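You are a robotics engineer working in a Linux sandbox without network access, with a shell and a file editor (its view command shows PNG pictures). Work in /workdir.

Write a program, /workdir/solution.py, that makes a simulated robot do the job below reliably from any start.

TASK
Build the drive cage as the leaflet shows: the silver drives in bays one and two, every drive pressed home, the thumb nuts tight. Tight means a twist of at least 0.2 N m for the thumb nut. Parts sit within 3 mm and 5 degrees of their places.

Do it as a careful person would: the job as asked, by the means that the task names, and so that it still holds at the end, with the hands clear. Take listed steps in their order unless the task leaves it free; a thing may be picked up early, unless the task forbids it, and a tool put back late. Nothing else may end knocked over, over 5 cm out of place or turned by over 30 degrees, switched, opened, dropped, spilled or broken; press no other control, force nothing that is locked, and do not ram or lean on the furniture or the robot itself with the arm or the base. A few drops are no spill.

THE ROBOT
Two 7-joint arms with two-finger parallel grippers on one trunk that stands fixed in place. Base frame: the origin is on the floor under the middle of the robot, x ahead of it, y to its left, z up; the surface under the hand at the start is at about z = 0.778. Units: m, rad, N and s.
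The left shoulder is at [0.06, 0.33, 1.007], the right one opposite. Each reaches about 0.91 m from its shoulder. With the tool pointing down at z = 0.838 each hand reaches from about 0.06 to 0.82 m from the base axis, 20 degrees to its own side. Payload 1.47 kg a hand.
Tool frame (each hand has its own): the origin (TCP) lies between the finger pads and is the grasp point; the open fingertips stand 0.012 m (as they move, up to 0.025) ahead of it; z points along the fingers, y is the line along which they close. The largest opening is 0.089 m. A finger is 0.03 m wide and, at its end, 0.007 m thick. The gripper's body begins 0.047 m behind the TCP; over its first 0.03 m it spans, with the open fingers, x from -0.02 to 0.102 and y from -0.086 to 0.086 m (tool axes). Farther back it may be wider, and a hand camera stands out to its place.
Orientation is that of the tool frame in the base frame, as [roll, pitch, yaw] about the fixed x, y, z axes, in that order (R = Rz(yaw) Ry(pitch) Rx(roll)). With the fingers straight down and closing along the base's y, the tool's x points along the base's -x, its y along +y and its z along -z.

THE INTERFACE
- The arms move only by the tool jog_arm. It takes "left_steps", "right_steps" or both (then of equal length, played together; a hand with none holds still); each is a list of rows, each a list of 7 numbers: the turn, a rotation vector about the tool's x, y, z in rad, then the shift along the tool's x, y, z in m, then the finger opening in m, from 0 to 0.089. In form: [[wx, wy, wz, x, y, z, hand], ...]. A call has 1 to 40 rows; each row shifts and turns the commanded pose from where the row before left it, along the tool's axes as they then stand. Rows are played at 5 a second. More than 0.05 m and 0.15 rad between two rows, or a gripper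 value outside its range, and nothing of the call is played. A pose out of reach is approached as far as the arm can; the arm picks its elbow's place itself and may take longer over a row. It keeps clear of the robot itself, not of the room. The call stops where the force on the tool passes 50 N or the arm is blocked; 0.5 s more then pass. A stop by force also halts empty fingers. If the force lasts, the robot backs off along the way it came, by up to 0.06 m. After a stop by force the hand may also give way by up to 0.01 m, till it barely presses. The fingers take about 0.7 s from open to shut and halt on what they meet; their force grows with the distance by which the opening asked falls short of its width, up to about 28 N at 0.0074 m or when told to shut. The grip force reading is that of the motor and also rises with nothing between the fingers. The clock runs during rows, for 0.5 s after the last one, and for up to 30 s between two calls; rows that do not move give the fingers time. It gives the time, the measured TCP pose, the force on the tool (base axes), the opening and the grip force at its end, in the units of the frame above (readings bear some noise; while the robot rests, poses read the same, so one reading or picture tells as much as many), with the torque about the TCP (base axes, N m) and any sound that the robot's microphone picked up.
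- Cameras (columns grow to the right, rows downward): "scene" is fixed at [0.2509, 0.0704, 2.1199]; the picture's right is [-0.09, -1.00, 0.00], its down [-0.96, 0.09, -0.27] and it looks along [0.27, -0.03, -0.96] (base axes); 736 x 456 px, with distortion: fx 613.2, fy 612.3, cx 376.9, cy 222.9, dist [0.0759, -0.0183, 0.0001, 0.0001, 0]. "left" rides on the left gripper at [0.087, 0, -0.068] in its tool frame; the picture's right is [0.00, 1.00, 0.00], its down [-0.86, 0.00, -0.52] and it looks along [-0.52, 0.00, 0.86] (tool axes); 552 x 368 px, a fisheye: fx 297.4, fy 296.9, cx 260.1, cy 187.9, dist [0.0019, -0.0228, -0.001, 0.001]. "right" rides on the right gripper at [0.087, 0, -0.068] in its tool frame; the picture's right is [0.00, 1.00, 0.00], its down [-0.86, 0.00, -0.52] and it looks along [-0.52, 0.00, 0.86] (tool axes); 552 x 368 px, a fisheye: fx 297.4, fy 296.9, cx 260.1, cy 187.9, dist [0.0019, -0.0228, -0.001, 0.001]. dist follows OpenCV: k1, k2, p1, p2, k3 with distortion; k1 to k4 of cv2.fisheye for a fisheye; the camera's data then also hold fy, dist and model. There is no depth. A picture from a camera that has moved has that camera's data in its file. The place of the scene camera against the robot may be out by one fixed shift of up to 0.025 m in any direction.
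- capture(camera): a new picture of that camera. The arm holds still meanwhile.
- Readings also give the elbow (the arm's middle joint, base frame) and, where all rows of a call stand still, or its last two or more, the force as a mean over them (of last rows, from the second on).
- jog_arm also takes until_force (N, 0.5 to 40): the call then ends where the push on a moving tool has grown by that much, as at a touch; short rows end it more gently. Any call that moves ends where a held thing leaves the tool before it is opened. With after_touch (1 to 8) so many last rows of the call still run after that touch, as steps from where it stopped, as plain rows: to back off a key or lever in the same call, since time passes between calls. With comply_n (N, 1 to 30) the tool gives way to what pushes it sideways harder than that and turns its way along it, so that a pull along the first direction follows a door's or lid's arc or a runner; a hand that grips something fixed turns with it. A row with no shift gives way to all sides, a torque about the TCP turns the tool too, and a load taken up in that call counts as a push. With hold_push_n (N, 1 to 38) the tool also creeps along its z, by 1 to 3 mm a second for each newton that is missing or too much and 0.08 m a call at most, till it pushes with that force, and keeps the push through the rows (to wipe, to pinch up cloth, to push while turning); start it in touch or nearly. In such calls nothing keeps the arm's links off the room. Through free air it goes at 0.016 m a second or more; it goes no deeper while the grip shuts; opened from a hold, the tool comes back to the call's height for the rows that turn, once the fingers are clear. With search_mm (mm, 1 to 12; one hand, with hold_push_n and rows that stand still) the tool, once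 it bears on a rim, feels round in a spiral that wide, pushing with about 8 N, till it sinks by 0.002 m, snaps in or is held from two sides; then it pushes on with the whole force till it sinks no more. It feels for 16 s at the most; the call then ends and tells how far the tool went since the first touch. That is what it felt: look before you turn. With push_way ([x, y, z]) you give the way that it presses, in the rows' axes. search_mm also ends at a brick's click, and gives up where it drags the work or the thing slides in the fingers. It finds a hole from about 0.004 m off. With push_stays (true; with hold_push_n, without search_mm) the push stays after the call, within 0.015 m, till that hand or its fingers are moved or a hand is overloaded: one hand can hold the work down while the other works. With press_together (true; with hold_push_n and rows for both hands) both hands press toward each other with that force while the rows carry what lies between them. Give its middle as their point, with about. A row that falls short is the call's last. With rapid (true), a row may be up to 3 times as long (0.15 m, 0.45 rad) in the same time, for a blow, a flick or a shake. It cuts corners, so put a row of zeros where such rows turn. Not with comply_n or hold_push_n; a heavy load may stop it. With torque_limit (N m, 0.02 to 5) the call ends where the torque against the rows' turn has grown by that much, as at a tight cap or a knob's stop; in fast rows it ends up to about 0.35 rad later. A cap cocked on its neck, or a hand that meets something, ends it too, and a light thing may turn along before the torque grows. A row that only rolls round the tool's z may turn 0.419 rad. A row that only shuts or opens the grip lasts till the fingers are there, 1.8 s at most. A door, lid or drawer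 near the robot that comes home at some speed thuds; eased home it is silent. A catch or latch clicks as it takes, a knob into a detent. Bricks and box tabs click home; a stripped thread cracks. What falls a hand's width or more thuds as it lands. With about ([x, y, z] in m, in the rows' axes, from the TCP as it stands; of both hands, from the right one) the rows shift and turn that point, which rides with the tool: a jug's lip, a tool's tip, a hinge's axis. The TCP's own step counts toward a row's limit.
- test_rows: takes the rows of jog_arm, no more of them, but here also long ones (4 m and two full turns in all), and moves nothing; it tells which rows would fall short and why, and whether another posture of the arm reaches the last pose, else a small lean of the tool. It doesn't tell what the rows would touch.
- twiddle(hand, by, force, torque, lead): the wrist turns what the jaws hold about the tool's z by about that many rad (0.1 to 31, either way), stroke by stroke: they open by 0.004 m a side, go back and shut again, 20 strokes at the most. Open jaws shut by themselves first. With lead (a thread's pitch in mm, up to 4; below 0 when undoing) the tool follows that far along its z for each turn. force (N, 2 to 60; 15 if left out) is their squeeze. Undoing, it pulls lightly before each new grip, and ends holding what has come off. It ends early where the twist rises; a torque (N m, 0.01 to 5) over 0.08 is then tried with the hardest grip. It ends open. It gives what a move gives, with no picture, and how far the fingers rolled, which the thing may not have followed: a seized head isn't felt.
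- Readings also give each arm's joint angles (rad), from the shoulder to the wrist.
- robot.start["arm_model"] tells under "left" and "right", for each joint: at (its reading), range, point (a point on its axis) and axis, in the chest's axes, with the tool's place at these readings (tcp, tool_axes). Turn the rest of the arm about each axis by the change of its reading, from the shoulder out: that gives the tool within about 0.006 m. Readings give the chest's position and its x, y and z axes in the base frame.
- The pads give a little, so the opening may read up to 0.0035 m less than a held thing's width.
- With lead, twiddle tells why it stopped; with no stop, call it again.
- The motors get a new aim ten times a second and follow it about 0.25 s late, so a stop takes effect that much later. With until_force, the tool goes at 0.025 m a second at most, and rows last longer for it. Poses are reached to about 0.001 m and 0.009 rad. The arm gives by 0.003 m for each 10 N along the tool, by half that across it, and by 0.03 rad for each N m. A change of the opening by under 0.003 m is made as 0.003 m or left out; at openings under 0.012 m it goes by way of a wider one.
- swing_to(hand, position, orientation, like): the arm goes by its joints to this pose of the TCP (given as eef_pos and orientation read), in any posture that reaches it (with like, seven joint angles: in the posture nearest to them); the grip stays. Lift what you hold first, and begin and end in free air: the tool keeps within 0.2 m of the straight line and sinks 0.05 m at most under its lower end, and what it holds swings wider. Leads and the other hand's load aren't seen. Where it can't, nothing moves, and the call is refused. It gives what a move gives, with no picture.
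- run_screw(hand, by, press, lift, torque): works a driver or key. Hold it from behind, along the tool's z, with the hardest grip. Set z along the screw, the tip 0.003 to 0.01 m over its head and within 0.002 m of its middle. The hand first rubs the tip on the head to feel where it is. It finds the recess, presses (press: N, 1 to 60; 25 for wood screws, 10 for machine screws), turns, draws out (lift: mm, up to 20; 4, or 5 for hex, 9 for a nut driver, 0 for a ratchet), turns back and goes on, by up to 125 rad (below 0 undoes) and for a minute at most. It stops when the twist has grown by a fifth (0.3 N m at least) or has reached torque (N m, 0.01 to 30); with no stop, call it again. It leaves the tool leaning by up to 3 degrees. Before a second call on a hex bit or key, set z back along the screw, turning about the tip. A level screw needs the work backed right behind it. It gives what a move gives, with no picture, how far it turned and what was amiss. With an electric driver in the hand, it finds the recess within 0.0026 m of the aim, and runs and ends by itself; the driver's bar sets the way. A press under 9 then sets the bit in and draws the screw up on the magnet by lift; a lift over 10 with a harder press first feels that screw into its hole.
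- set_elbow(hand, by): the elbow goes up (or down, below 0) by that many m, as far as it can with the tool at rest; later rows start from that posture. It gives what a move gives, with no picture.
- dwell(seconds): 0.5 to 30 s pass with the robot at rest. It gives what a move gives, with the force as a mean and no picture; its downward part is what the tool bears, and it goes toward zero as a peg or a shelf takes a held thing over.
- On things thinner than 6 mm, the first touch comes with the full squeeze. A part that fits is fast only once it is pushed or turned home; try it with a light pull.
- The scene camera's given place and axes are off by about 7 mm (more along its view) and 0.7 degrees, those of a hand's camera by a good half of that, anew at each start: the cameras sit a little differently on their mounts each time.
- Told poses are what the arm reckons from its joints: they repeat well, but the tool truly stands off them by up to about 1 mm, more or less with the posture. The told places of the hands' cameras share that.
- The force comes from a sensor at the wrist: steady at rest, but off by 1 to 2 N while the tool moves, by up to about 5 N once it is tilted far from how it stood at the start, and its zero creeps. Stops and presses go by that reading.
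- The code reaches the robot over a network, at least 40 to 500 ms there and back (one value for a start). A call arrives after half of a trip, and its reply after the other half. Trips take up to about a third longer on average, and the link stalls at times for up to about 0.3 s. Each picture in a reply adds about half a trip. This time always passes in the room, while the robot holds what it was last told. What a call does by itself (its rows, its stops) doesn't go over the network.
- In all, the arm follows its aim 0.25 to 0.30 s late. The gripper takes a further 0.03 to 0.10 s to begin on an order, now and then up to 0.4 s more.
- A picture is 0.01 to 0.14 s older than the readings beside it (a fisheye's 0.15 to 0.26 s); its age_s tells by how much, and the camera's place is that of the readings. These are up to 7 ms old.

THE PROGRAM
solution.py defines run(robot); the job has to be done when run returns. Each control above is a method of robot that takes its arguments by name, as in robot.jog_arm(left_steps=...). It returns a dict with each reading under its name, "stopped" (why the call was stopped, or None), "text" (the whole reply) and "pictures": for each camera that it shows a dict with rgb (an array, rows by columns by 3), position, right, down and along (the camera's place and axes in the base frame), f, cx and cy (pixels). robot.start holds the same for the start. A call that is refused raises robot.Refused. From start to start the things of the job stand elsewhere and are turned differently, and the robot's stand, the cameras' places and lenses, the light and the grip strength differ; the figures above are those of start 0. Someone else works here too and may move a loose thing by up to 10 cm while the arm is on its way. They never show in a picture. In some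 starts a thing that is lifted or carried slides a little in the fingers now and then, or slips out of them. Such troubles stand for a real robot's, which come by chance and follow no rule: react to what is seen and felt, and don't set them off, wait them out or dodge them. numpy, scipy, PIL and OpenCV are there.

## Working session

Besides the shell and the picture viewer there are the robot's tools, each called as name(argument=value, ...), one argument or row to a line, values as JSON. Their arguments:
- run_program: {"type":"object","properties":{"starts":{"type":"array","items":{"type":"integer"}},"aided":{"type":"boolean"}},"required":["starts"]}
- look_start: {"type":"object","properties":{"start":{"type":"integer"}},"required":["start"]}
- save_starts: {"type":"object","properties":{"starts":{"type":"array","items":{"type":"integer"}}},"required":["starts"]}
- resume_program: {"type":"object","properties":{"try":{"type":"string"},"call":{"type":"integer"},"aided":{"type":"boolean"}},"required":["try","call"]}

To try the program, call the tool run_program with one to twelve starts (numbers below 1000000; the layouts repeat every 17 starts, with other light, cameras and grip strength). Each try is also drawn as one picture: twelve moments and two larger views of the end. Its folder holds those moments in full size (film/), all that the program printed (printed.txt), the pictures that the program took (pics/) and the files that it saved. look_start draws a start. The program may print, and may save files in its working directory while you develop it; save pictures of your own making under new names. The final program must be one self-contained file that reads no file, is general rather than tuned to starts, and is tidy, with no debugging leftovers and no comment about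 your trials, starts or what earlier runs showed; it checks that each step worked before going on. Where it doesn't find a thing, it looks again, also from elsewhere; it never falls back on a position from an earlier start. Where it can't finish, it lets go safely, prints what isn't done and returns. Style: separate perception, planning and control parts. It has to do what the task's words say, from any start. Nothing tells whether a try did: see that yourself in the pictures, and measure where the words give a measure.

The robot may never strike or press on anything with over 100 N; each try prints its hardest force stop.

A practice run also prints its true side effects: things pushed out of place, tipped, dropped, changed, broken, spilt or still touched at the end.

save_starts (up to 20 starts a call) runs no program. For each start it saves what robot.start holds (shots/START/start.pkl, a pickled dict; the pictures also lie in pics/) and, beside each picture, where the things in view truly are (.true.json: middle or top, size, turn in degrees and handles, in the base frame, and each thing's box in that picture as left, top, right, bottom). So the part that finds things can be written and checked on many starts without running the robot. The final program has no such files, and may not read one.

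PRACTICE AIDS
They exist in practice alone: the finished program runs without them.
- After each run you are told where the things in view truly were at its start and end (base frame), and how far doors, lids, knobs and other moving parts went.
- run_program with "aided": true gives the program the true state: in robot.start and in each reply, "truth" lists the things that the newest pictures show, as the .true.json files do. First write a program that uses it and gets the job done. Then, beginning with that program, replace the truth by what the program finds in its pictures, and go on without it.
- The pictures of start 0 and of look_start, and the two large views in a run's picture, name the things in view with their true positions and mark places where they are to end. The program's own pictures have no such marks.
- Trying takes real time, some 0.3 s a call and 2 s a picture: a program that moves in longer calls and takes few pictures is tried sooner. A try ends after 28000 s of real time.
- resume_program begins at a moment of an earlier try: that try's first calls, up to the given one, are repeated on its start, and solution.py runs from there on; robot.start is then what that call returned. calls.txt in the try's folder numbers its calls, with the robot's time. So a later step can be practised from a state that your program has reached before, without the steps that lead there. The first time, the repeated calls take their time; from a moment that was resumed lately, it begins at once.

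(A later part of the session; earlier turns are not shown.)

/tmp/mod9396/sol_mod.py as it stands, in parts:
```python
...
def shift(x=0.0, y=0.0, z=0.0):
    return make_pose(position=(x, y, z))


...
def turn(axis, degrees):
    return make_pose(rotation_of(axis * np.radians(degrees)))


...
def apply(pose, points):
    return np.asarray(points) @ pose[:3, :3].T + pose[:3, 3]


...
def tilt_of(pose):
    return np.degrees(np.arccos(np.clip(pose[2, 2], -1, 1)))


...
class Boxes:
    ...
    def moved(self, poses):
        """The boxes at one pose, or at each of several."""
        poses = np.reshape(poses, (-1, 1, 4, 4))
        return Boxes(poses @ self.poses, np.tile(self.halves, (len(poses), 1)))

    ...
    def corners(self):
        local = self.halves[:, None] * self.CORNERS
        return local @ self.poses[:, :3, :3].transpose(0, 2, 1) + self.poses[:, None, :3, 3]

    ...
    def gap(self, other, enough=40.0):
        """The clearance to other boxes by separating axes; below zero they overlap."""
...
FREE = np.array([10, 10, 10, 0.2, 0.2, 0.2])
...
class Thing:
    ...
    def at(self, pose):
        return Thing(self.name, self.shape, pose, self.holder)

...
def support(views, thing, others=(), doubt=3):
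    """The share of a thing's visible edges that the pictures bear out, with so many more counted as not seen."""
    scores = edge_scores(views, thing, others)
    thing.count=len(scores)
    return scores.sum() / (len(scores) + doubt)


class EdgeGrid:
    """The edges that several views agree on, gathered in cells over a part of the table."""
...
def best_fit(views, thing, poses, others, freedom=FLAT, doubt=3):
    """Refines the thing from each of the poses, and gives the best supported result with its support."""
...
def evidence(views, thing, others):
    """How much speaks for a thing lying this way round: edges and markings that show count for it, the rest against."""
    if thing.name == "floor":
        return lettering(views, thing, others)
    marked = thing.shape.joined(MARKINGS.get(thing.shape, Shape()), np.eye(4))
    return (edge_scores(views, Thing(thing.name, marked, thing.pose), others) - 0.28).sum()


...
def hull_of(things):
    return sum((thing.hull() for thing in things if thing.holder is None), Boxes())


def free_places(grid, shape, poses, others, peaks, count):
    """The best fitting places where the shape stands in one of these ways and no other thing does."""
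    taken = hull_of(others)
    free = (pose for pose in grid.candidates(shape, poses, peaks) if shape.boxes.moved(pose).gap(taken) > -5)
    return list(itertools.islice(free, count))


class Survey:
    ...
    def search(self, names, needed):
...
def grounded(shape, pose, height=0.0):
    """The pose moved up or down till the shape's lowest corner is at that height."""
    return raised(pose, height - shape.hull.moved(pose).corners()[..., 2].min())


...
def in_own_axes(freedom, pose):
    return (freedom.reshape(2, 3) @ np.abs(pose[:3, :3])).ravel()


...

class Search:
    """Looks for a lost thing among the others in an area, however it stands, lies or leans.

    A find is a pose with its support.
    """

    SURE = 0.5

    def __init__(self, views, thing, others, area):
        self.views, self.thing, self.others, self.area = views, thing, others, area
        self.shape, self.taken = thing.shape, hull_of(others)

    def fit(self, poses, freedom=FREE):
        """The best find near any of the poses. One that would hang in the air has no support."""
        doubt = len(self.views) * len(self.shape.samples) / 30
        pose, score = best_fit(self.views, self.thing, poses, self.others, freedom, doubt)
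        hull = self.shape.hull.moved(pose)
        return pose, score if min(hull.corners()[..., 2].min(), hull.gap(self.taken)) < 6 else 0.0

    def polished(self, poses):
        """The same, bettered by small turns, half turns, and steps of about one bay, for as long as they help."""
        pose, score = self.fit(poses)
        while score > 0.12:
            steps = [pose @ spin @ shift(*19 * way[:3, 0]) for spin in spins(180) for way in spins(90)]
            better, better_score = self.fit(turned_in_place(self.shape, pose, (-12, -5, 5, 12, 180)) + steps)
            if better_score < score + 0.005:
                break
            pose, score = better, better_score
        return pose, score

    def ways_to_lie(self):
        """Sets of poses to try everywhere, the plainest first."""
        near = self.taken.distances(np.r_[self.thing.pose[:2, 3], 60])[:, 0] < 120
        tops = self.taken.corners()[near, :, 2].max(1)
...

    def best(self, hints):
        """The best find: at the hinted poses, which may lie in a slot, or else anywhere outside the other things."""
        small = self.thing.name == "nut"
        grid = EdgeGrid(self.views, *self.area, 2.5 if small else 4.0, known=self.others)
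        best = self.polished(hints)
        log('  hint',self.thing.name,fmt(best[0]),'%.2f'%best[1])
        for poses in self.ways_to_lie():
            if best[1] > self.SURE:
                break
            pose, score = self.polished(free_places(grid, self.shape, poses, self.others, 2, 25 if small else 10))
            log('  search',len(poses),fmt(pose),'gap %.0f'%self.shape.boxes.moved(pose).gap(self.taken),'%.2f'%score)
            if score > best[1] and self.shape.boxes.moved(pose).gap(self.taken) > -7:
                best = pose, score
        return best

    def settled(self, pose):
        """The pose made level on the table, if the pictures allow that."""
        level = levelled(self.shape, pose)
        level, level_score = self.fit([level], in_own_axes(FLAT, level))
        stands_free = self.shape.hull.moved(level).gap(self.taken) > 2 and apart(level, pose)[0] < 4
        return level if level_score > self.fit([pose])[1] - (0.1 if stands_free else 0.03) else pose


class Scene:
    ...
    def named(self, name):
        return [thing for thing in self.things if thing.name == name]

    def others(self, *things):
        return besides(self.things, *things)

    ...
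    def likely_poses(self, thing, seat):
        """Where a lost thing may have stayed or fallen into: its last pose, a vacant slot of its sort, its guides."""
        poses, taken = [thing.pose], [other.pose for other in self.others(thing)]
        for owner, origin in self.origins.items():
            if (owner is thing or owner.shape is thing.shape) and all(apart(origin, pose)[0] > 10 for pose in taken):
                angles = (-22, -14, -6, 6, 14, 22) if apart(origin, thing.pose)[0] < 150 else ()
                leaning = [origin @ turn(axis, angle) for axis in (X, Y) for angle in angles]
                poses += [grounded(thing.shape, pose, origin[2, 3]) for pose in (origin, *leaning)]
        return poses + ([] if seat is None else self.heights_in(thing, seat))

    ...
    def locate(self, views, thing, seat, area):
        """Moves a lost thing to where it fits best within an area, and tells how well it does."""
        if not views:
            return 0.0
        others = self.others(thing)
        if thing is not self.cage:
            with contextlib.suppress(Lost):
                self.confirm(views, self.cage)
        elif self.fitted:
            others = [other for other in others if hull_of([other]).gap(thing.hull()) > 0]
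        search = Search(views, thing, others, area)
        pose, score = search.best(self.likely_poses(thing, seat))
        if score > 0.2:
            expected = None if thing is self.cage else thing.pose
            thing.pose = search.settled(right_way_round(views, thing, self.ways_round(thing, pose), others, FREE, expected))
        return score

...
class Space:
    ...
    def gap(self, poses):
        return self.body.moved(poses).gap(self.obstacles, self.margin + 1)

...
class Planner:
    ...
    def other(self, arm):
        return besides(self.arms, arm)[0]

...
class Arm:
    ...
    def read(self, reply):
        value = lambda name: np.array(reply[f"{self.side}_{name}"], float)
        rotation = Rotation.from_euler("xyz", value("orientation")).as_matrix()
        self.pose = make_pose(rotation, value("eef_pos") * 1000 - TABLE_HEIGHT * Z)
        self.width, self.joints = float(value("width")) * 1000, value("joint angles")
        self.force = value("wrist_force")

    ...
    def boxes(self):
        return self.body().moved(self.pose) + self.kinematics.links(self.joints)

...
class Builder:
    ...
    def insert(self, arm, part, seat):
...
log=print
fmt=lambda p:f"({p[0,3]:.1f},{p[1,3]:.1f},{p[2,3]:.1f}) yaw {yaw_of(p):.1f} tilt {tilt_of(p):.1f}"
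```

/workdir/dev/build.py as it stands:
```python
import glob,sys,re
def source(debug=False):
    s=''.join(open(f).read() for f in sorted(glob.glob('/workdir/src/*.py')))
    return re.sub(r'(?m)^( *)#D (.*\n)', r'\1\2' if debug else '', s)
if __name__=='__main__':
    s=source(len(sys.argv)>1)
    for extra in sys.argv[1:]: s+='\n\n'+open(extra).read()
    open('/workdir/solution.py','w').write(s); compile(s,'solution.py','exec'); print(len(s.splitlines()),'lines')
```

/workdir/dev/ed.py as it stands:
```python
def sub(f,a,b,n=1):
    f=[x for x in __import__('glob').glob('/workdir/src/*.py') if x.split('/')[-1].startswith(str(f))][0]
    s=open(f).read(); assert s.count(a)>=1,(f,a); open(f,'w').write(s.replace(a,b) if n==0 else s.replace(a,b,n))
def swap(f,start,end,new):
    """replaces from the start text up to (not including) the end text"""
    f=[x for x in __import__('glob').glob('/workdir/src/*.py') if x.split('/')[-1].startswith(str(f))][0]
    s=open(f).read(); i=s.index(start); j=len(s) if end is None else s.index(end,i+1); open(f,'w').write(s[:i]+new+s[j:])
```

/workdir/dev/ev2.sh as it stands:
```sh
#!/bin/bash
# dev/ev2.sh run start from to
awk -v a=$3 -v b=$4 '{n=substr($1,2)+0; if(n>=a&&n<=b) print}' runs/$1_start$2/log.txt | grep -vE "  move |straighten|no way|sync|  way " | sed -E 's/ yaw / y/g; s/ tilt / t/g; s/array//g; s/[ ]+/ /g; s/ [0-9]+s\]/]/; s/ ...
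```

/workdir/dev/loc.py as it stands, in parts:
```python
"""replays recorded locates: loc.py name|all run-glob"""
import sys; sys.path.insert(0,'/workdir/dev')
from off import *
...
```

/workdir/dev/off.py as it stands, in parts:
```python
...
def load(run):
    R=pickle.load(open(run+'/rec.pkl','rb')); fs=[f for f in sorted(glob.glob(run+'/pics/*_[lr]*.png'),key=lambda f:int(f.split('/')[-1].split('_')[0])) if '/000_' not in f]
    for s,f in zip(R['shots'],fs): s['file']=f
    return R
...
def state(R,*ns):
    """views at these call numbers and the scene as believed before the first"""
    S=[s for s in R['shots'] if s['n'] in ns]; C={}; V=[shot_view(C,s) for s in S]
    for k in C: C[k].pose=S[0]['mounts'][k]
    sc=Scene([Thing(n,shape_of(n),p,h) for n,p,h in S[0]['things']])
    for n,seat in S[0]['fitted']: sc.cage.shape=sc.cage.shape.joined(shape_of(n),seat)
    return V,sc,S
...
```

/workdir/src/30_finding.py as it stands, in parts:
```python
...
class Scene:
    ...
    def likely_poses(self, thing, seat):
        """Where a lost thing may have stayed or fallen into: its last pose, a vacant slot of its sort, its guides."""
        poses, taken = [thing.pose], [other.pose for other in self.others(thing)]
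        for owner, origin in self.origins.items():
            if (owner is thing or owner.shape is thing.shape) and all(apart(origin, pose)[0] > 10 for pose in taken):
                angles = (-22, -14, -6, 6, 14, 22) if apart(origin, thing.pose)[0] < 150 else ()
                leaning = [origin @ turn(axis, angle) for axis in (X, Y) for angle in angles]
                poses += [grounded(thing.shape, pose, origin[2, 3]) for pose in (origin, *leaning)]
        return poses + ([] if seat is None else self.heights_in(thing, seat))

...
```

View /tmp/a.png

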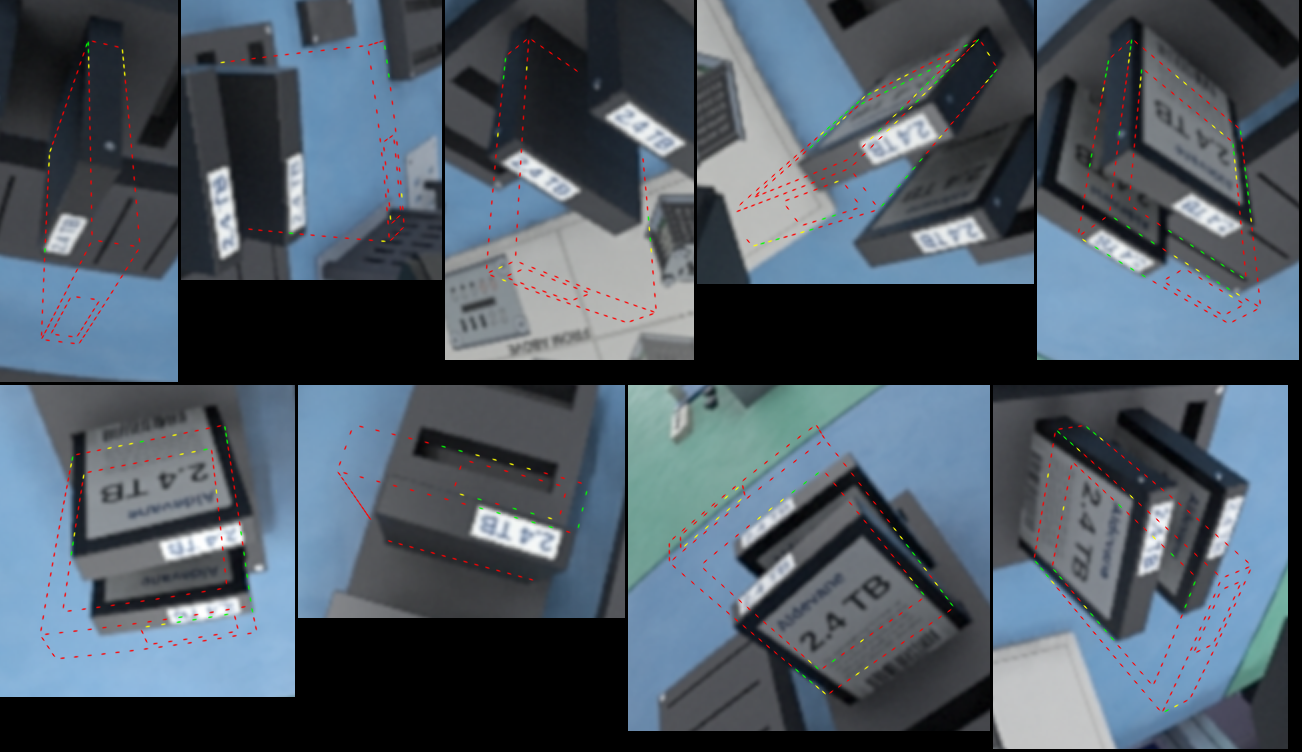

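```bash
cd /workdir; cat > /tmp/e.py <<'E'
import sys; sys.path.insert(0,'/workdir/dev')
from ed import *
swap(30,'class Search:','    def polished(','''class Search:
    """Looks for a lost thing among the others, however it stands, lies or leans.

    The hints are poses that are tried first. A find is a pose with its support.
    """

    SURE = 0.5

    def __init__(self, views, thing, others, hints):
        self.views, self.thing, self.others, self.hints = views, thing, others, hints
        self.shape, self.taken = thing.shape, hull_of(others)

    def is_possible(self, pose):
        """Whether the thing would rest on something, and reach into another only as the hints do, in slots or guides."""
        hull, middle = self.shape.hull.moved(pose), self.shape.middle()
        hinted = any(np.linalg.norm(apply(pose, middle) - apply(hint, middle)) < 10 for hint in self.hints)
        return (min(hull.corners()[..., 2].min(), hull.gap(self.taken)) < 6
                and (hinted or self.shape.boxes.moved(pose).gap(self.taken) > -7))

    def fit(self, poses, freedom=FREE):
        """The best possible find near any of the poses."""
        doubt = len(self.views) * len(self.shape.samples) / 30
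        finds = [best_fit(self.views, self.thing, [pose], self.others, freedom, doubt) for pose in poses]
        return max((find for find in finds if self.is_possible(find[0])), key=lambda find: find[1], default=(self.thing.pose, 0.0))

''')
swap(30,'    def best(self, hints)','    def settled(','''    def best(self, area):
        small = self.thing.name == "nut"
        grid = EdgeGrid(self.views, *area, 2.5 if small else 4.0, known=self.others)
        finds = [self.polished(self.hints)]
        #D log('  hint',self.thing.name,fmt(finds[0][0]),'%.2f'%finds[0][1])
        for poses in self.ways_to_lie():
            if finds[-1][1] > self.SURE:
                break
            finds.append(self.polished(free_places(grid, self.shape, poses, self.others, 2, 25 if small else 10)))
            #D log('  search',len(poses),fmt(finds[-1][0]),'%.2f'%finds[-1][1])
        return max(finds, key=lambda find: find[1])

''')
sub(30,'''        search = Search(views, thing, others, area)
        pose, score = search.best(self.likely_poses(thing, seat))
''','''        search = Search(views, thing, others, self.likely_poses(thing, seat))
        pose, score = search.best(area)
''')
sub(30,'''[other.pose for other in self.others(thing)]
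        for owner''','''[other.pose for other in self.others(thing) if other.shape is thing.shape]
        for owner''')
E
python3 /tmp/e.py; ls runs | tr '\n' ' ' | cut -c1-1500; (time python3 dev/loc.py all '040_start[1468]*' '039*' '038*' '037*' '036*') > /tmp/loc.txt 2>&1 &
sleep 500; cat /tmp/loc.txt | cut -c1-170
```

```text
002_start2 003_start2 004_start2 005_start2 006_start2 007_start0 007_start1 007_start3 007_start4 007_start5 007_start6 007_start7 007_start8 007_start9 008_start2 009_start2 010_start2 011_start2 012_start2 013_start2 014_start2 015_start2 016_start2 017_start2 018_start11 018_start13 018_start19 018_start2 018_start36 018_start4 018_start6 018_start7 018_start8 018_start9 019_start2 020_start2 021_start0 021_start10 021_start12 021_start14 021_start15 021_start16 021_start2 021_start4 021_start5 021_start8 022_start0 023_start0 024_start1 025_start11 025_start13 025_start14 025_start3 025_start5 025_start6 025_start8 026_start13 027_start1 027_start13 027_start8 028_start0 028_start1 028_start2 028_start3 028_start4 028_start5 028_start6 028_start7 028_start8 028_start9 029_start6 030_start6 031_start6 032_start0 032_start10 032_start2 032_start6 032_start9 033_start2 034_start6 035_start52 035_start53 035_start54 035_start55 035_start56 035_start57 036_start0 037_start58 037_start59 037_start63 037_start66 037_start67 037_start72 037_start73 037_start74 038_start0 038_start3 038_start9 039_start0 039_start3 039_start5 039_start9 040_start1 040_start10 040_start12 040_start14 040_start2 040_start4 040_start6 040_start8 
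037_58 662 nut 14 0.73 | 0.29 0.73 [403. -53.] [ 416. -150.    7.] y-5 t0 None 7s
037_67 249 divider 10 0.71 | 0.14 0.71 [633.   9.] [638.  52.   2.] y72 t90 (array([-0.,  0., -1.]), 90.0, 90) 5s
037_67 389 divider 11 0.58 | 0.58 [590. 335.] [591. 334.  44.] y-90 t0 (array([0., 1., 0.]), -90.0, 0) 6s
037_67 450 divider 14 0.73 | 0.14 0.73 [348.  71.] [348. 113.   1.] y-109 t90 (array([-0.,  0., -0.]), 90.0, 90) 8s
037_67 778 nut 8 0.61 | 0.12 0.61 [621.   4.] [638. -15.   7.] y-3 t180 None 2s
037_67 831 nut 12 0.61 | 0.61 [ 540. -220.] [ 540. -220.    7.] y26 t180 None 3s
037_67 885 nut 11 0.58 | 0.58 [ 540. -220.] [ 540. -220.    7.] y-128 t180 None 2s
037_67 937 nut 11 0.63 | 0.63 [ 540. -220.] [ 540. -220.    7.] y-144 t180 None 2s
037_67 995 nut 12 0.64 | 0.64 [ 540. -220.] [ 539. -219.    7.] y-140 t180 None 2s
037_73 246 divider 11 0.49 | 0.49 0.06 0.09 0.00 0.00 [540. 327.] [539. 327.  44.] y-90 t0 (array([1., 0., 0.]), -90.0, 0) 27s
038_3 85 floor 11 0.62 | 0.05 0.62 [389.   2.] [525.   9.  65.] y62 t0 (array([ 0.,  1., -0.]), 62.0, 0) 7s
039_0 132 nut 13 0.54 | 0.04 0.54 [437. -58.] [437. -21.   7.] y-19 t0 None 5s
039_0 230 nut 14 0.57 | 0.06 0.57 [ 408. -131.] [ 390. -130.    7.] y-31 t0 None 5s
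039_0 340 nut 11 0.48 | 0.03 0.48 0.00 [ 416. -306.] [ 458. -271.    7.] y2 t0 None 3s
039_0 436 nut 11 0.37 | 0.04 0.37 0.25 [ 596. -335.] [ 570. -351.   13.] y-147 t90 None 7s
039_0 555 nut 4 0.20 | 0.00 0.20 0.00 [ 435. -604.] [ 435. -604.   28.] y-176 t126 None 2s
039_0 577 nut 8 0.20 | 0.00 0.20 0.00 [ 435. -604.] [ 435. -604.   28.] y-176 t126 None 3s
039_0 653 nut 4 0.29 | 0.00 0.29 0.00 [ 438. -603.] [ 276. -429.   13.] y88 t90 None 2s
039_0 671 nut 8 0.18 | 0.00 0.18 0.00 [ 438. -603.] [ 438. -603.   29.] y-180 t125 None 3s
039_0 751 nut 4 0.25 | 0.00 0.25 0.00 [ 440. -605.] [ 277. -444.   13.] y104 t90 None 2s
039_0 763 nut 7 0.23 | 0.00 0.23 0.00 [ 440. -605.] [ 381. -627.   16.] y-5 t104 None 4s
039_0 843 nut 4 0.25 | 0.03 0.25 0.00 [ 442. -601.] [ 281. -520.   13.] y-92 t80 None 2s
039_0 887 nut 5 0.28 | 0.04 0.28 0.00 [ 619. -492.] [ 569. -349.    7.] y7 t0 None 2s
039_3 122 nut 12 0.60 | 0.02 0.60 [ 538. -167.] [ 616. -106.    7.] y-23 t0 None 5s
039_3 210 nut 14 0.54 | 0.06 0.54 [378.  65.] [391.  57.  15.] y-8 t10 None 6s
039_3 317 nut 13 0.63 | 0.11 0.32 0.63 [392.  57.] [390.  58.  16.] y178 t26 None 8s
039_3 376 nut 14 0.66 | 0.66 [391.  60.] [391.  59.  15.] y132 t21 None 2s
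039_3 437 nut 14 0.59 | 0.31 0.59 [391.  60.] [391.  56.  13.] y9 t8 None 10s
039_3 475 floor 7 0.68 | 0.06 0.68 [423.   0.] [399.  11.  65.] y-117 t0 (array([-1.,  1., -0.]), -117.0, 0) 4s
039_3 560 nut 11 0.61 | 0.07 0.61 [ 423. -269.] [ 435. -253.    7.] y-16 t180 None 3s
039_3 622 nut 12 0.63 | 0.63 [ 380. -220.] [ 379. -221.    7.] y-9 t180 None 3s
039_3 676 nut 12 0.61 | 0.61 [ 379. -220.] [ 379. -221.    7.] y5 t180 None 2s
039_3 743 nut 12 0.58 | 0.58 [ 379. -221.] [ 379. -222.    7.] y9 t180 None 3s
039_3 845 nut 11 0.44 | 0.04 0.44 0.25 [ 529. -261.] [ 560. -251.   12.] y-140 t94 None 9s
039_3 961 nut 7 0.29 | 0.10 0.29 0.00 [698. 507.] [913. 525.  13.] y-176 t90 None 2s
039_3 983 nut 5 0.25 | 0.00 0.25 0.00 [888. 332.] [837. 223.  12.] y178 t100 None 2s
039_5 109 nut 11 0.64 | 0.01 0.64 [589.  96.] [506. 145.   7.] y-17 t180 None 4s
039_5 161 nut 13 0.67 | 0.67 [561. 121.] [560. 120.   7.] y-43 t180 None 3s
039_5 209 nut 13 0.65 | 0.65 [560. 120.] [560. 119.   7.] y-46 t180 None 3s
039_5 255 nut 12 0.68 | 0.68 [560. 120.] [560. 120.   7.] y-35 t180 None 3s
039_5 306 nut 13 0.68 | 0.68 [560. 120.] [560. 120.   7.] y-39 t180 None 3s
039_5 351 nut 12 0.66 | 0.66 [560. 120.] [560. 121.   7.] y-67 t180 None 3s
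039_5 405 nut 13 0.67 | 0.67 [561. 120.] [560. 120.   7.] y-42 t180 None 3s
039_5 458 nut 13 0.66 | 0.66 [561. 120.] [560. 119.   7.] y-48 t180 None 3s
039_5 546 nut 12 0.55 | 0.04 0.55 [ 410. -231.] [ 430. -267.   13.] y120 t90 None 5s
039_5 592 nut 13 0.48 | 0.12 0.48 0.48 [609. -88.] [ 430. -266.   13.] y-63 t90 None 8s
039_5 656 nut 11 0.55 | 0.55 [ 420. -302.] [ 420. -301.   13.] y-61 t90 None 3s
039_5 714 nut 11 0.53 | 0.53 [ 420. -301.] [ 420. -301.   13.] y-61 t90 None 3s
039_5 772 nut 11 0.51 | 0.51 [ 421. -299.] [ 420. -299.   13.] y28 t90 None 3s
039_5 819 nut 10 0.48 | 0.48 0.48 0.00 [ 420. -299.] [ 424. -299.   13.] y30 t90 None 6s
039_5 877 nut 11 0.54 | 0.54 [ 418. -300.] [ 420. -301.   13.] y-149 t90 None 3s
039_5 940 nut 11 0.57 | 0.57 [ 421. -301.] [ 421. -300.   13.] y-57 t90 None 3s
039_5 1006 nut 11 0.69 | 0.03 0.69 [ 572. -235.] [ 571. -183.    7.] y-5 t0 None 3s
039_5 1097 nut 11 0.67 | 0.06 0.67 [ 663. -272.] [ 642. -267.    7.] y-19 t180 None 4s
039_5 1162 nut 11 0.65 | 0.65 [ 560. -301.] [ 560. -301.    7.] y-1 t180 None 3s
039_5 1220 nut 11 0.65 | 0.65 [ 561. -301.] [ 561. -301.    7.] y-16 t180 None 3s
039_5 1265 nut 10 0.63 | 0.63 [ 560. -301.] [ 560. -301.    7.] y-37 t180 None 2s
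039_5 1319 nut 11 0.65 | 0.65 [ 560. -301.] [ 560. -301.    7.] y-8 t180 None 3s
039_5 1367 nut 11 0.66 | 0.66 [ 560. -300.] [ 560. -300.    7.] y-25 t180 None 3s
039_5 1432 nut 11 0.63 | 0.63 [ 560. -300.] [ 561. -301.    7.] y-12 t180 None 3s
039_5 1485 nut 11 0.66 | 0.66 [ 561. -299.] [ 561. -301.    7.] y-36 t180 None 3s
039_9 105 nut 14 0.64 | 0.02 0.64 [360. 126.] [413. 177.   7.] y-14 t0 None 5s
039_9 165 nut 12 0.22 | 0.07 0.22 0.22 [413. 177.] [365. 156.  13.] y73 t90 None 9s
039_9 333 nut 10 0.52 | 0.20 0.52 [267. 321.] [377. 153.  13.] y-110 t90 None 5s
039_9 410 nut 13 0.50 | 0.50 [279. 159.] [280. 161.  13.] y-110 t90 None 4s
039_9 489 nut 11 0.44 | 0.25 0.44 0.22 [ 575. -268.] [ 574. -263.   13.] y-60 t90 None 10s
039_9 534 nut 8 0.35 | 0.24 0.35 0.27 [762. -98.] [782. -11.  11.] y-80 t123 (array([ -85., -287.,   -4.]), -20.0, 0) 6s
039_9 582 nut 9 0.43 | 0.34 0.34 0.43 [774.  29.] [770. 201.  30.] y43 t73 None 8s
039_9 642 nut 9 0.34 | 0.23 0.19 0.34 [766. 213.] [789.  15.  42.] y-85 t78 None 6s
039_9 704 nut 7 0.51 | 0.25 0.51 [ 698. -297.] [ 615. -250.   13.] y-22 t90 None 4s
039_9 748 nut 13 0.27 | 0.22 0.27 0.23 [ 516. -116.] [ 561. -270.   13.] y118 t90 None 12s
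039_9 791 nut 9 0.41 | 0.29 0.41 0.40 [709.  83.] [810. -92.  13.] y-180 t90 None 7s
039_9 844 nut 8 0.41 | 0.28 0.41 0.00 [ 334. -385.] [ 335. -355.   13.] y89 t90 (array([279., 105.,  -1.]), -22.0, 90) 3s
039_9 980 nut 10 0.36 | 0.03 0.36 0.27 [602. 417.] [398. 603.   8.] y-2 t24 None 7s
039_9 1018 nut 8 0.23 | 0.10 0.23 0.00 [414. 605.] [437. 402.  11.] y78 t82 (array([ 177., -652.,    1.]), -22.0, 90) 3s
039_9 1069 nut 9 0.31 | 0.08 0.24 0.31 [595. 419.] [792. 229.  13.] y-61 t90 None 6s
039_9 1136 nut 7 0.51 | 0.11 0.51 [775. 279.] [762. 189.  13.] y-50 t90 (array([-148., -439.,   -1.]), -22.0, 90) 2s
040_1 125 wall 12 0.64 | 0.11 0.15 0.64 [529. -75.] [602. -31.  13.] y-23 t88 (array([0., 0., 1.]), -23.0, 88) 19s
040_1 291 divider 11 0.73 | 0.18 0.73 [388. 150.] [385. 115.   5.] y80 t85 (array([ 0., -0., -0.]), -98.0, 86) 8s
040_1 549 silver drive 11 0.52 | 0.31 0.52 [387. 134.] [386. 141.  50.] y-98 t0 (array([0., 0., 0.]), -98.0, 0) 8s
040_1 687 black drive 14 0.63 | 0.24 0.63 [486.  -8.] [511.  40.  50.] y-95 t0 (array([0., 1., 0.]), -95.0, 0) 10s
040_1 820 nut 12 0.70 | 0.19 0.70 [ 476. -121.] [ 455. -103.    7.] y-8 t0 None 6s
040_1 960 nut 13 0.65 | 0.09 0.65 [533.  60.] [520.  39.   7.] y-7 t180 None 4s
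040_10 139 backplane 14 0.67 | 0.67 [358.  31.] [374.  28.  19.] y-91 t17 (array([0., 0., 1.]), -90.0, 18) 7s
040_10 261 backplane 13 0.70 | 0.70 [360.  34.] [359.  35.  18.] y89 t8 (array([-0., -0.,  1.]), 89.0, 8) 5s
040_10 439 divider 13 0.70 | 0.15 0.70 [531.  83.] [552. 106.  14.] y-90 t109 (array([1., 0., 1.]), 90.0, 109) 13s
040_10 672 silver drive 11 0.59 | 0.32 0.59 [578. 198.] [431. 199.  50.] y-89 t180 (array([-1., -0.,  0.]), -89.0, 180) 8s
040_10 794 black drive 9 0.63 | 0.30 0.63 [599.  85.] [628. 116.  50.] y-89 t0 (array([-0.,  0.,  0.]), -89.0, 0) 6s
040_10 885 black drive 14 0.68 | 0.28 0.68 [378.  13.] [520.  11.  35.] y-91 t90 (array([0., 0., 0.]), -90.0, 90) 8s
040_12 416 black drive 11 0.56 | 0.56 [667. 102.] [666. 103.  54.] y-90 t0 (array([-1., -0.,  0.]), -90.0, 0) 4s
040_12 470 black drive 10 0.55 | 0.36 0.55 [587.  26.] [621.  59.  50.] y-91 t0 (array([-0., -1.,  0.]), -91.0, 0) 9s
040_12 558 black drive 7 0.52 | 0.52 [666. 242.] [665. 241.  53.] y-90 t1 (array([-1., -0.,  1.]), -90.0, 0) 4s
040_12 671 nut 12 0.55 | 0.28 0.55 [ 584. -180.] [ 589. -241.    7.] y-23 t0 None 5s
040_12 798 nut 14 0.54 | 0.09 0.54 [580.   7.] [580.   3.   7.] y-19 t0 None 4s
040_14 235 divider 12 0.59 | 0.16 0.59 [457.  82.] [464. 113.  14.] y-99 t70 (array([-1., -0.,  1.]), -98.0, 70) 15s
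040_14 292 divider 14 0.61 | 0.16 0.61 [540.   1.] [539.   0.   2.] y36 t90 (array([-0., -0., -1.]), -143.0, 90) 7s
040_14 418 divider 12 0.54 | 0.54 [541. 227.] [541. 227.  44.] y-90 t0 (array([-2., -0., -0.]), -90.0, 0) 6s
040_14 603 silver drive 10 0.51 | 0.21 0.51 [583. 420.] [704. 380.  35.] y-90 t90 (array([-1., -0.,  0.]), -90.0, 90) 6s
040_14 692 black drive 9 0.55 | 0.55 [665. 152.] [666. 152.  54.] y-90 t1 (array([-1.,  1.,  0.]), -90.0, 0) 4s
040_14 745 black drive 11 0.56 | 0.56 [666. 152.] [666. 153.  54.] y-90 t1 (array([-1.,  0., -0.]), -90.0, 0) 4s
040_14 875 cover 13 0.61 | 0.18 0.61 [ 361. -140.] [ 370. -147.   14.] y-86 t0 (array([-1.,  0.,  0.]), 94.0, 0) 8s
040_14 974 nut 13 0.63 | 0.08 0.63 [488.  95.] [499.  89.   7.] y-31 t0 None 4s
040_14 1183 nut 10 0.61 | 0.18 0.61 [ 522. -321.] [ 574. -335.    7.] y-2 t0 None 5s
040_4 111 floor 14 0.51 | 0.07 0.51 [441.  24.] [475.  44.  65.] y-19 t0 (array([-1., -0., -0.]), -19.0, 0) 10s
040_4 244 wall 13 0.40 | 0.11 0.40 0.40 0.33 0.33 [ 357. -154.] [ 386. -158.   55.] y-121 t0 (array([-1.,  0.,  0.]), -121.0, 0) 49s
040_4 521 divider 12 0.60 | 0.13 0.60 [243. 103.] [238. 151.   1.] y-80 t90 (array([-1.,  0., -0.]), 90.0, 90) 6s
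040_4 638 divider 12 0.65 | 0.21 0.65 [332. 271.] [355. 269.   1.] y92 t90 (array([-1., -1., -0.]), 91.0, 90) 6s
040_4 1010 nut 12 0.32 | 0.09 0.32 0.20 [503.  82.] [477.  50.  13.] y-48 t90 None 8s
040_4 1131 nut 11 0.43 | 0.43 0.42 0.00 [ 440. -200.] [ 439. -200.   13.] y-139 t90 None 7s
040_4 1194 nut 12 0.37 | 0.37 0.37 0.00 [ 440. -200.] [ 440. -200.   13.] y-48 t90 None 6s
040_4 1375 nut 12 0.54 | 0.50 0.54 [320. -51.] [ 337. -107.    7.] y-24 t0 None 7s
040_4 1452 nut 14 0.44 | 0.42 0.44 0.43 [ 337. -107.] [ 337. -107.    7.] y-25 t180 None 12s
040_6 137 wall 12 0.47 | 0.13 0.47 0.45 0.45 0.45 [538. -53.] [537. -63.  55.] y-71 t0 (array([-0., -0.,  0.]), -71.0, 0) 68s
040_6 492 black drive 11 0.53 | 0.53 [615. 295.] [613. 296.  57.] y-90 t5 (array([-1.,  0.,  0.]), -90.0, 5) 7s
040_6 538 black drive 11 0.38 | 0.38 0.12 0.09 0.00 0.16 [489. 278.] [488. 277.  20.] y179 t93 (array([124.,  19.,  37.]), -90.0, 5) 24s
040_8 174 wall 11 0.50 | 0.19 0.20 0.50 0.50 0.50 [ 476. -191.] [ 482. -202.   63.] y92 t7 (array([ 1., -0.,  0.]), 92.0, 7) 72s
040_8 385 divider 14 0.65 | 0.23 0.14 0.13 0.65 [332.  22.] [327. -13. 117.] y37 t90 (array([-0., -0., -0.]), -90.0, 90) 30s
040_8 536 silver drive 14 0.59 | 0.23 0.59 [432.  72.] [440.  86.  50.] y-89 t0 (array([-0.,  0.,  0.]), -89.0, 0) 11s
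040_8 700 black drive 11 0.61 | 0.61 [615. 291.] [615. 291.  53.] y-90 t0 (array([-0.,  0.,  1.]), -90.0, 0) 6s
040_8 1056 nut 13 0.53 | 0.14 0.53 [ 374. -137.] [ 341. -153.   13.] y21 t90 None 5s

real	7m38.746s
user	14m54.161s
sys	0m8.677s
```

```bash
cd /workdir; cat > /tmp/e.py <<'E'
import sys; sys.path.insert(0,'/workdir/dev')
from ed import *
sub(30,'finds = [self.polished(self.hints)]','finds = [self.polished([self.thing.pose, *self.hints])]')
sub(30,'''        """Where a lost thing may have stayed or fallen into: its last pose, a vacant slot of its sort, its guides."""
        poses, taken = [thing.pose], [''','''        """What a lost thing may have fallen into: a vacant slot of its sort, or its guides in the cage."""
        poses, taken = [], [''')
E
python3 /tmp/e.py; dev/ev2.sh 040 4 965 1520 | grep -v -E "confirm floor|stroke|line up|held" | cut -c1-130 | head -90
```

```text
[965] confirm nut 0.75 [ 0.3 -0.8 0.1 0. 0. -0. ]
[966] at [-0.3 -0.3 0.1] False
[968] grip nut 26.0 [-0.9 0.2 -0.5]
[969] TEST DROP nut 26 36 (502.3,81.8,131.5) y150.1 t0.1
[970] TROUBLE the nut was let fall as a test
[1010] LOCATE nut (502.8,81.7,152.1) y150.0 t0.3 12
[1010] hint nut (403.5,80.6,116.7) y-93.3 t5.8 0.09
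[1010] search 32 (482.0,54.9,10.5) y-48.4 t86.7 0.32
[1010] search 192 (474.7,48.4,2.9) y-0.1 t0.1 0.20
[1061] LOCATE nut (482.5,55.0,12.6) y-48.0 t90.0 26
[1061] hint nut (481.8,54.5,10.9) y-51.3 t87.9 0.30
[1061] search 32 (481.8,55.0,10.7) y-49.1 t87.2 0.30
[1061] search 224 (473.4,48.6,18.3) y-4.3 t171.8 0.21
[1061] FOUND nut (482.1,54.9,12.6) y-49.5 t90.0 ( ([476.8, 50.3, 12.6]),  None)
[1061] PART nut left (478.3,51.6,25.9) y40.5 t180.0 25.2 37.2 False
[1071] confirm nut 0.51 [ 0.6 0. -0.4 -0. -0.5 -0. ]
[1072] at [-0.2 -0.2 -0.3] False
[1074] grip nut 23.900000000000002 [-1.3 0. -0.3]
[1080] elbow left 1.4 [ 0.2 0.6 0.6 1.7 -0.4 1. 0.7]
[1093] TROUBLE the nut had to be put down
[1131] LOCATE nut (444.5,-205.6,13.8) y-139.9 t90.2 11
[1131] hint nut (443.3,-205.7,11.9) y-139.4 t89.0 0.43
[1131] search 32 (443.3,-205.6,11.9) y-139.7 t88.4 0.42
[1131] search 0 (444.5,-205.6,13.8) y-139.9 t90.2 0.00
[1131] FOUND nut (443.5,-205.7,12.6) y-139.3 t90.0 ( ([ 438.9, -200.4, 12.6]),  None)
[1131] PART nut right (436.8,-197.9,25.9) y130.7 t180.0 25.2 37.2 False
[1133] confirm nut 0.55 [ 0.4 -0.1 0.6 0. 0.1 0. ]
[1134] at [-0.2 0.4 0.2] False
[1136] grip nut 23.900000000000002 [ 0.5 -0.3 0. ]
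[1142] TROUBLE the nut had to be put down
[1194] LOCATE nut (445.3,-195.6,12.1) y130.7 t90.0 12
[1194] hint nut (445.2,-195.2,12.4) y131.6 t91.5 0.37
[1194] search 32 (445.0,-195.2,12.1) y-48.2 t90.2 0.37
[1194] search 0 (445.3,-195.6,12.1) y130.7 t90.0 0.00
[1234] LOCATE nut (445.1,-195.3,12.6) y-48.3 t90.0 24
[1234] hint nut (445.2,-195.3,11.8) y-48.1 t90.0 0.36
[1234] search 32 (432.2,-207.0,11.4) y131.8 t87.1 0.32
[1234] search 0 (445.1,-195.3,12.6) y-48.3 t90.0 0.00
[1234] FOUND nut (445.3,-195.3,12.6) y-48.0 t90.0 ( ([ 440.1, -199.9, 12.6]),  None)
[1234] PART nut right (425.5,-213.1,29.7) y42.0 t135.0 25.0 37 False
[1236] confirm nut 0.65 [ 0.2 0. -0.1 0. -0.8 0. ]
[1237] at [-0.3 0.1 -0.5] False
[1239] grip nut 23.900000000000002 [0.1 0.3 0.3]
[1255] lower nut 124.0 125.0 [-1.4 -1.1 -0.3] False
[1259] seat 0.65 [ 0.6 -0.2 4.7 -0.1 0. 0. ]
[1303] STOP stopped in row 9 (left hand): the torque grew by the amount asked
[1304] STOP the twist at the wrist rose to the torque asked for
[1307] seat 0.67 [ 0.5 -0.6 -0.3 0.1 0.1 -0. ]
[1311] PART nut right (706.2,-57.9,30.0) y58.9 t165.0 25.0 37 False
[1313] confirm nut 0.77 [-0.4 -0.7 0.1 -0. -0. -0. ]
[1314] at [ 1. 0.2 -1. ] False
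[1316] grip nut 26.0 [-0.1 0.4 0.5]
[1317] TEST DROP nut 32 35 (334.1,-65.4,151.9) y-29.6 t0.1
[1318] heard: thud
[1318] TROUBLE the nut was let fall as a test
[1375] LOCATE nut (319.9,-51.4,152.6) y-29.6 t0.1 12
[1375] hint nut (727.3,-55.6,0.4) y-0.2 t23.2 0.28
[1375] search 32 (338.3,-106.5,-3.4) y-20.1 t3.6 0.54
[1375] FOUND nut (337.3,-106.7,-0.0) y-24.2 t0.0 ( ([ 337.3, -106.7, 7. ]),  None)
[1404] PART nut right (347.9,-111.5,31.1) y-24.2 t152.0 25.0 37 False
[1407] confirm nut 0.17 [-0.5 0.2 0. -0. -0. -0. ]
[1407] TROUBLE the nut is not where it was
[1452] LOCATE nut (337.3,-106.7,-0.0) y-24.2 t0.0 14
[1452] hint nut (337.3,-106.6,-3.7) y141.6 t1.6 0.42
[1452] search 32 (336.3,-106.7,13.8) y-12.9 t177.1 0.44
[1452] search 224 (336.4,-106.7,13.9) y-15.0 t177.7 0.43
[1452] FOUND nut (336.6,-106.7,14.0) y-19.1 t180.0 ( ([ 336.6, -106.7, 7. ]),  None)
[1452] PART nut right (341.1,-112.0,29.2) y130.9 t135.0 25.0 37 False
[1455] confirm nut 0.71 [-0.4 -0.3 -0.1 0. -0. -0. ]
[1456] at [ 0.2 -0.4 -0.2] False
[1458] grip nut 26.0 [-0.1 0. 0. ]
[1459] HAND OVER (438.8,-219.5,96.0) y-120.0 t132.5 (461.2,-180.5,91.0) y-30.0 t92.5
[1465] confirm nut 0.56 [0.4 0. 0.5 0.9 3. 0.1]
[1466] at [-0.1 -0.1 -0.2] False
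[1468] grip nut 26.0 [-1.2 0.6 -0.5]
[1486] lower nut 125.2 125.0 [-2.6 0.3 -0.7] False
[1490] seat 0.57 [-0.1 -0.6 4.9 0. -0. -0. ]
```

```bash
cd /workdir; cat > /tmp/t.py <<'E'
import sys; sys.path.insert(0,'/workdir/dev')
from off import *
import re
for run in sorted(glob.glob('runs/040*'))+['runs/039_start5','runs/039_start3']:
    R=load(run); txt=open(run+'/log.txt').read()
    for m in re.finditer(r'\[(\d+) \d+s\]   confirm nut (\S+)',txt):
        n=int(m[1]); s=[x for x in R['shots'] if x['n']==n]
        if not s or any(h for _,_,h in s[0]['things']): continue
        V,sc,S=state(R,n); tip=V[0].pose[:3,3]
        th=min(sc.named('nut'),key=lambda t:np.linalg.norm(t.pose[:3,3]-tip))
        out=[]
        for p in (th.pose,grounded(th.shape,th.pose@shift(z=18)@turn(X,180),th.hull().corners()[...,2].min())):
            q,s_=best_fit(V,th,[p],sc.others(th),in_own_axes(sc.SETTLED,p)); out.append((s_,evidence(V,th.at(q),sc.others(th))))
        if tilt_of(th.pose)>5 or out[0][0]-out[1][0]<0.35: print(run[5:],n,'t%.0f'%tilt_of(th.pose),'tool tilt %.0f'%tilt_of(V[0].pose),m[2],np.array(out).ravel())
E
python3 /tmp/t.py
```

```text
040_start1 963 t180 tool tilt 135 0.74 [ 0.74 24.24  0.73 18.51]
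040_start4 1071 t90 tool tilt 180 0.51 [ 0.51 15.51  0.42  8.28]
040_start4 1133 t90 tool tilt 180 0.55 [ 0.55 15.43  0.38  7.44]
040_start4 1236 t90 tool tilt 135 0.65 [ 0.65 19.9   0.53 14.18]
040_start4 1407 t0 tool tilt 152 0.17 [ 0.17 -5.5   0.65 25.12]
040_start4 1455 t180 tool tilt 135 0.71 [ 0.71 22.55  0.74 18.63]
040_start8 1058 t90 tool tilt 135 0.52 [ 0.52 12.99  0.39  6.83]
039_start5 60 t0 tool tilt 135 0.84 [ 0.88 24.32  0.53 13.74]
039_start5 114 t179 tool tilt 179 0.71 [ 0.62 22.66  0.56 15.14]
039_start5 166 t179 tool tilt 179 0.75 [ 0.66 25.1   0.6  17.66]
039_start5 214 t179 tool tilt 179 0.73 [ 0.63 23.18  0.6  17.26]
039_start5 260 t179 tool tilt 179 0.71 [ 0.62 22.74  0.61 18.13]
039_start5 312 t179 tool tilt 179 0.74 [ 0.65 24.54  0.59 16.77]
039_start5 357 t179 tool tilt 179 0.72 [ 0.64 24.    0.6  17.7 ]
039_start5 410 t179 tool tilt 179 0.73 [ 0.66 25.14  0.59 17.17]
039_start5 463 t179 tool tilt 179 0.71 [ 0.64 23.96  0.6  17.66]
039_start5 550 t142 tool tilt 173 0.02 [  0.08  -7.68   0.05 -10.68]
039_start5 594 t90 tool tilt 180 0.39 [ 0.75 15.95  0.63 11.95]
039_start5 658 t91 tool tilt 179 0.30 [ 0.6  11.09  0.45  6.38]
039_start5 716 t90 tool tilt 176 0.36 [ 0.57 10.09  0.45  6.35]
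039_start5 774 t90 tool tilt 176 0.36 [ 0.6  11.16  0.47  6.84]
039_start5 821 t90 tool tilt 180 0.44 [ 0.85 19.01  0.71 14.59]
039_start5 880 t91 tool tilt 173 0.47 [ 0.81 17.78  0.67 13.28]
039_start5 942 t91 tool tilt 179 0.29 [0.5  7.98 0.35 3.13]
039_start5 1099 t179 tool tilt 179 0.69 [ 0.64 23.72  0.56 15.23]
039_start5 1164 t179 tool tilt 179 0.70 [ 0.65 24.31  0.63 19.12]
039_start5 1222 t179 tool tilt 179 0.73 [ 0.66 25.35  0.64 19.39]
039_start5 1267 t180 tool tilt 180 0.74 [ 0.67 25.55  0.57 15.58]
039_start5 1321 t179 tool tilt 180 0.72 [ 0.67 25.96  0.62 18.61]
039_start5 1369 t179 tool tilt 180 0.74 [ 0.68 25.73  0.59 16.57]
039_start5 1434 t179 tool tilt 179 0.74 [ 0.67 25.89  0.6  17.72]
039_start5 1487 t179 tool tilt 179 0.76 [ 0.69 26.61  0.58 16.23]
039_start3 59 t0 tool tilt 135 0.83 [ 0.86 23.55  0.58 15.93]
039_start3 274 t11 tool tilt 154 0.70 [ 0.69 22.43  0.49 14.14]
039_start3 320 t25 tool tilt 133 0.76 [ 0.78 18.97  0.45  9.16]
039_start3 379 t20 tool tilt 144 0.80 [ 0.8  23.9   0.55 15.88]
039_start3 439 t7 tool tilt 159 0.52 [0.54 7.77 0.37 3.97]
039_start3 509 t0 tool tilt 135 0.82 [ 0.85 23.23  0.56 15.37]
039_start3 563 t179 tool tilt 179 0.67 [ 0.59 20.77  0.57 16.13]
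039_start3 626 t180 tool tilt 180 0.69 [ 0.63 23.19  0.51 13.  ]
039_start3 679 t180 tool tilt 180 0.71 [ 0.62 22.91  0.52 13.33]
039_start3 745 t180 tool tilt 135 0.84 [ 0.69 21.62  0.67 15.86]
039_start3 794 t0 tool tilt 135 0.84 [ 0.87 24.04  0.57 15.6 ]
039_start3 936 t136 tool tilt 168 0.03 [  0.03 -11.66   0.03  -8.91]
039_start3 966 t175 tool tilt 139 0.01 [  0.01 -12.8    0.01  -9.5 ]
```

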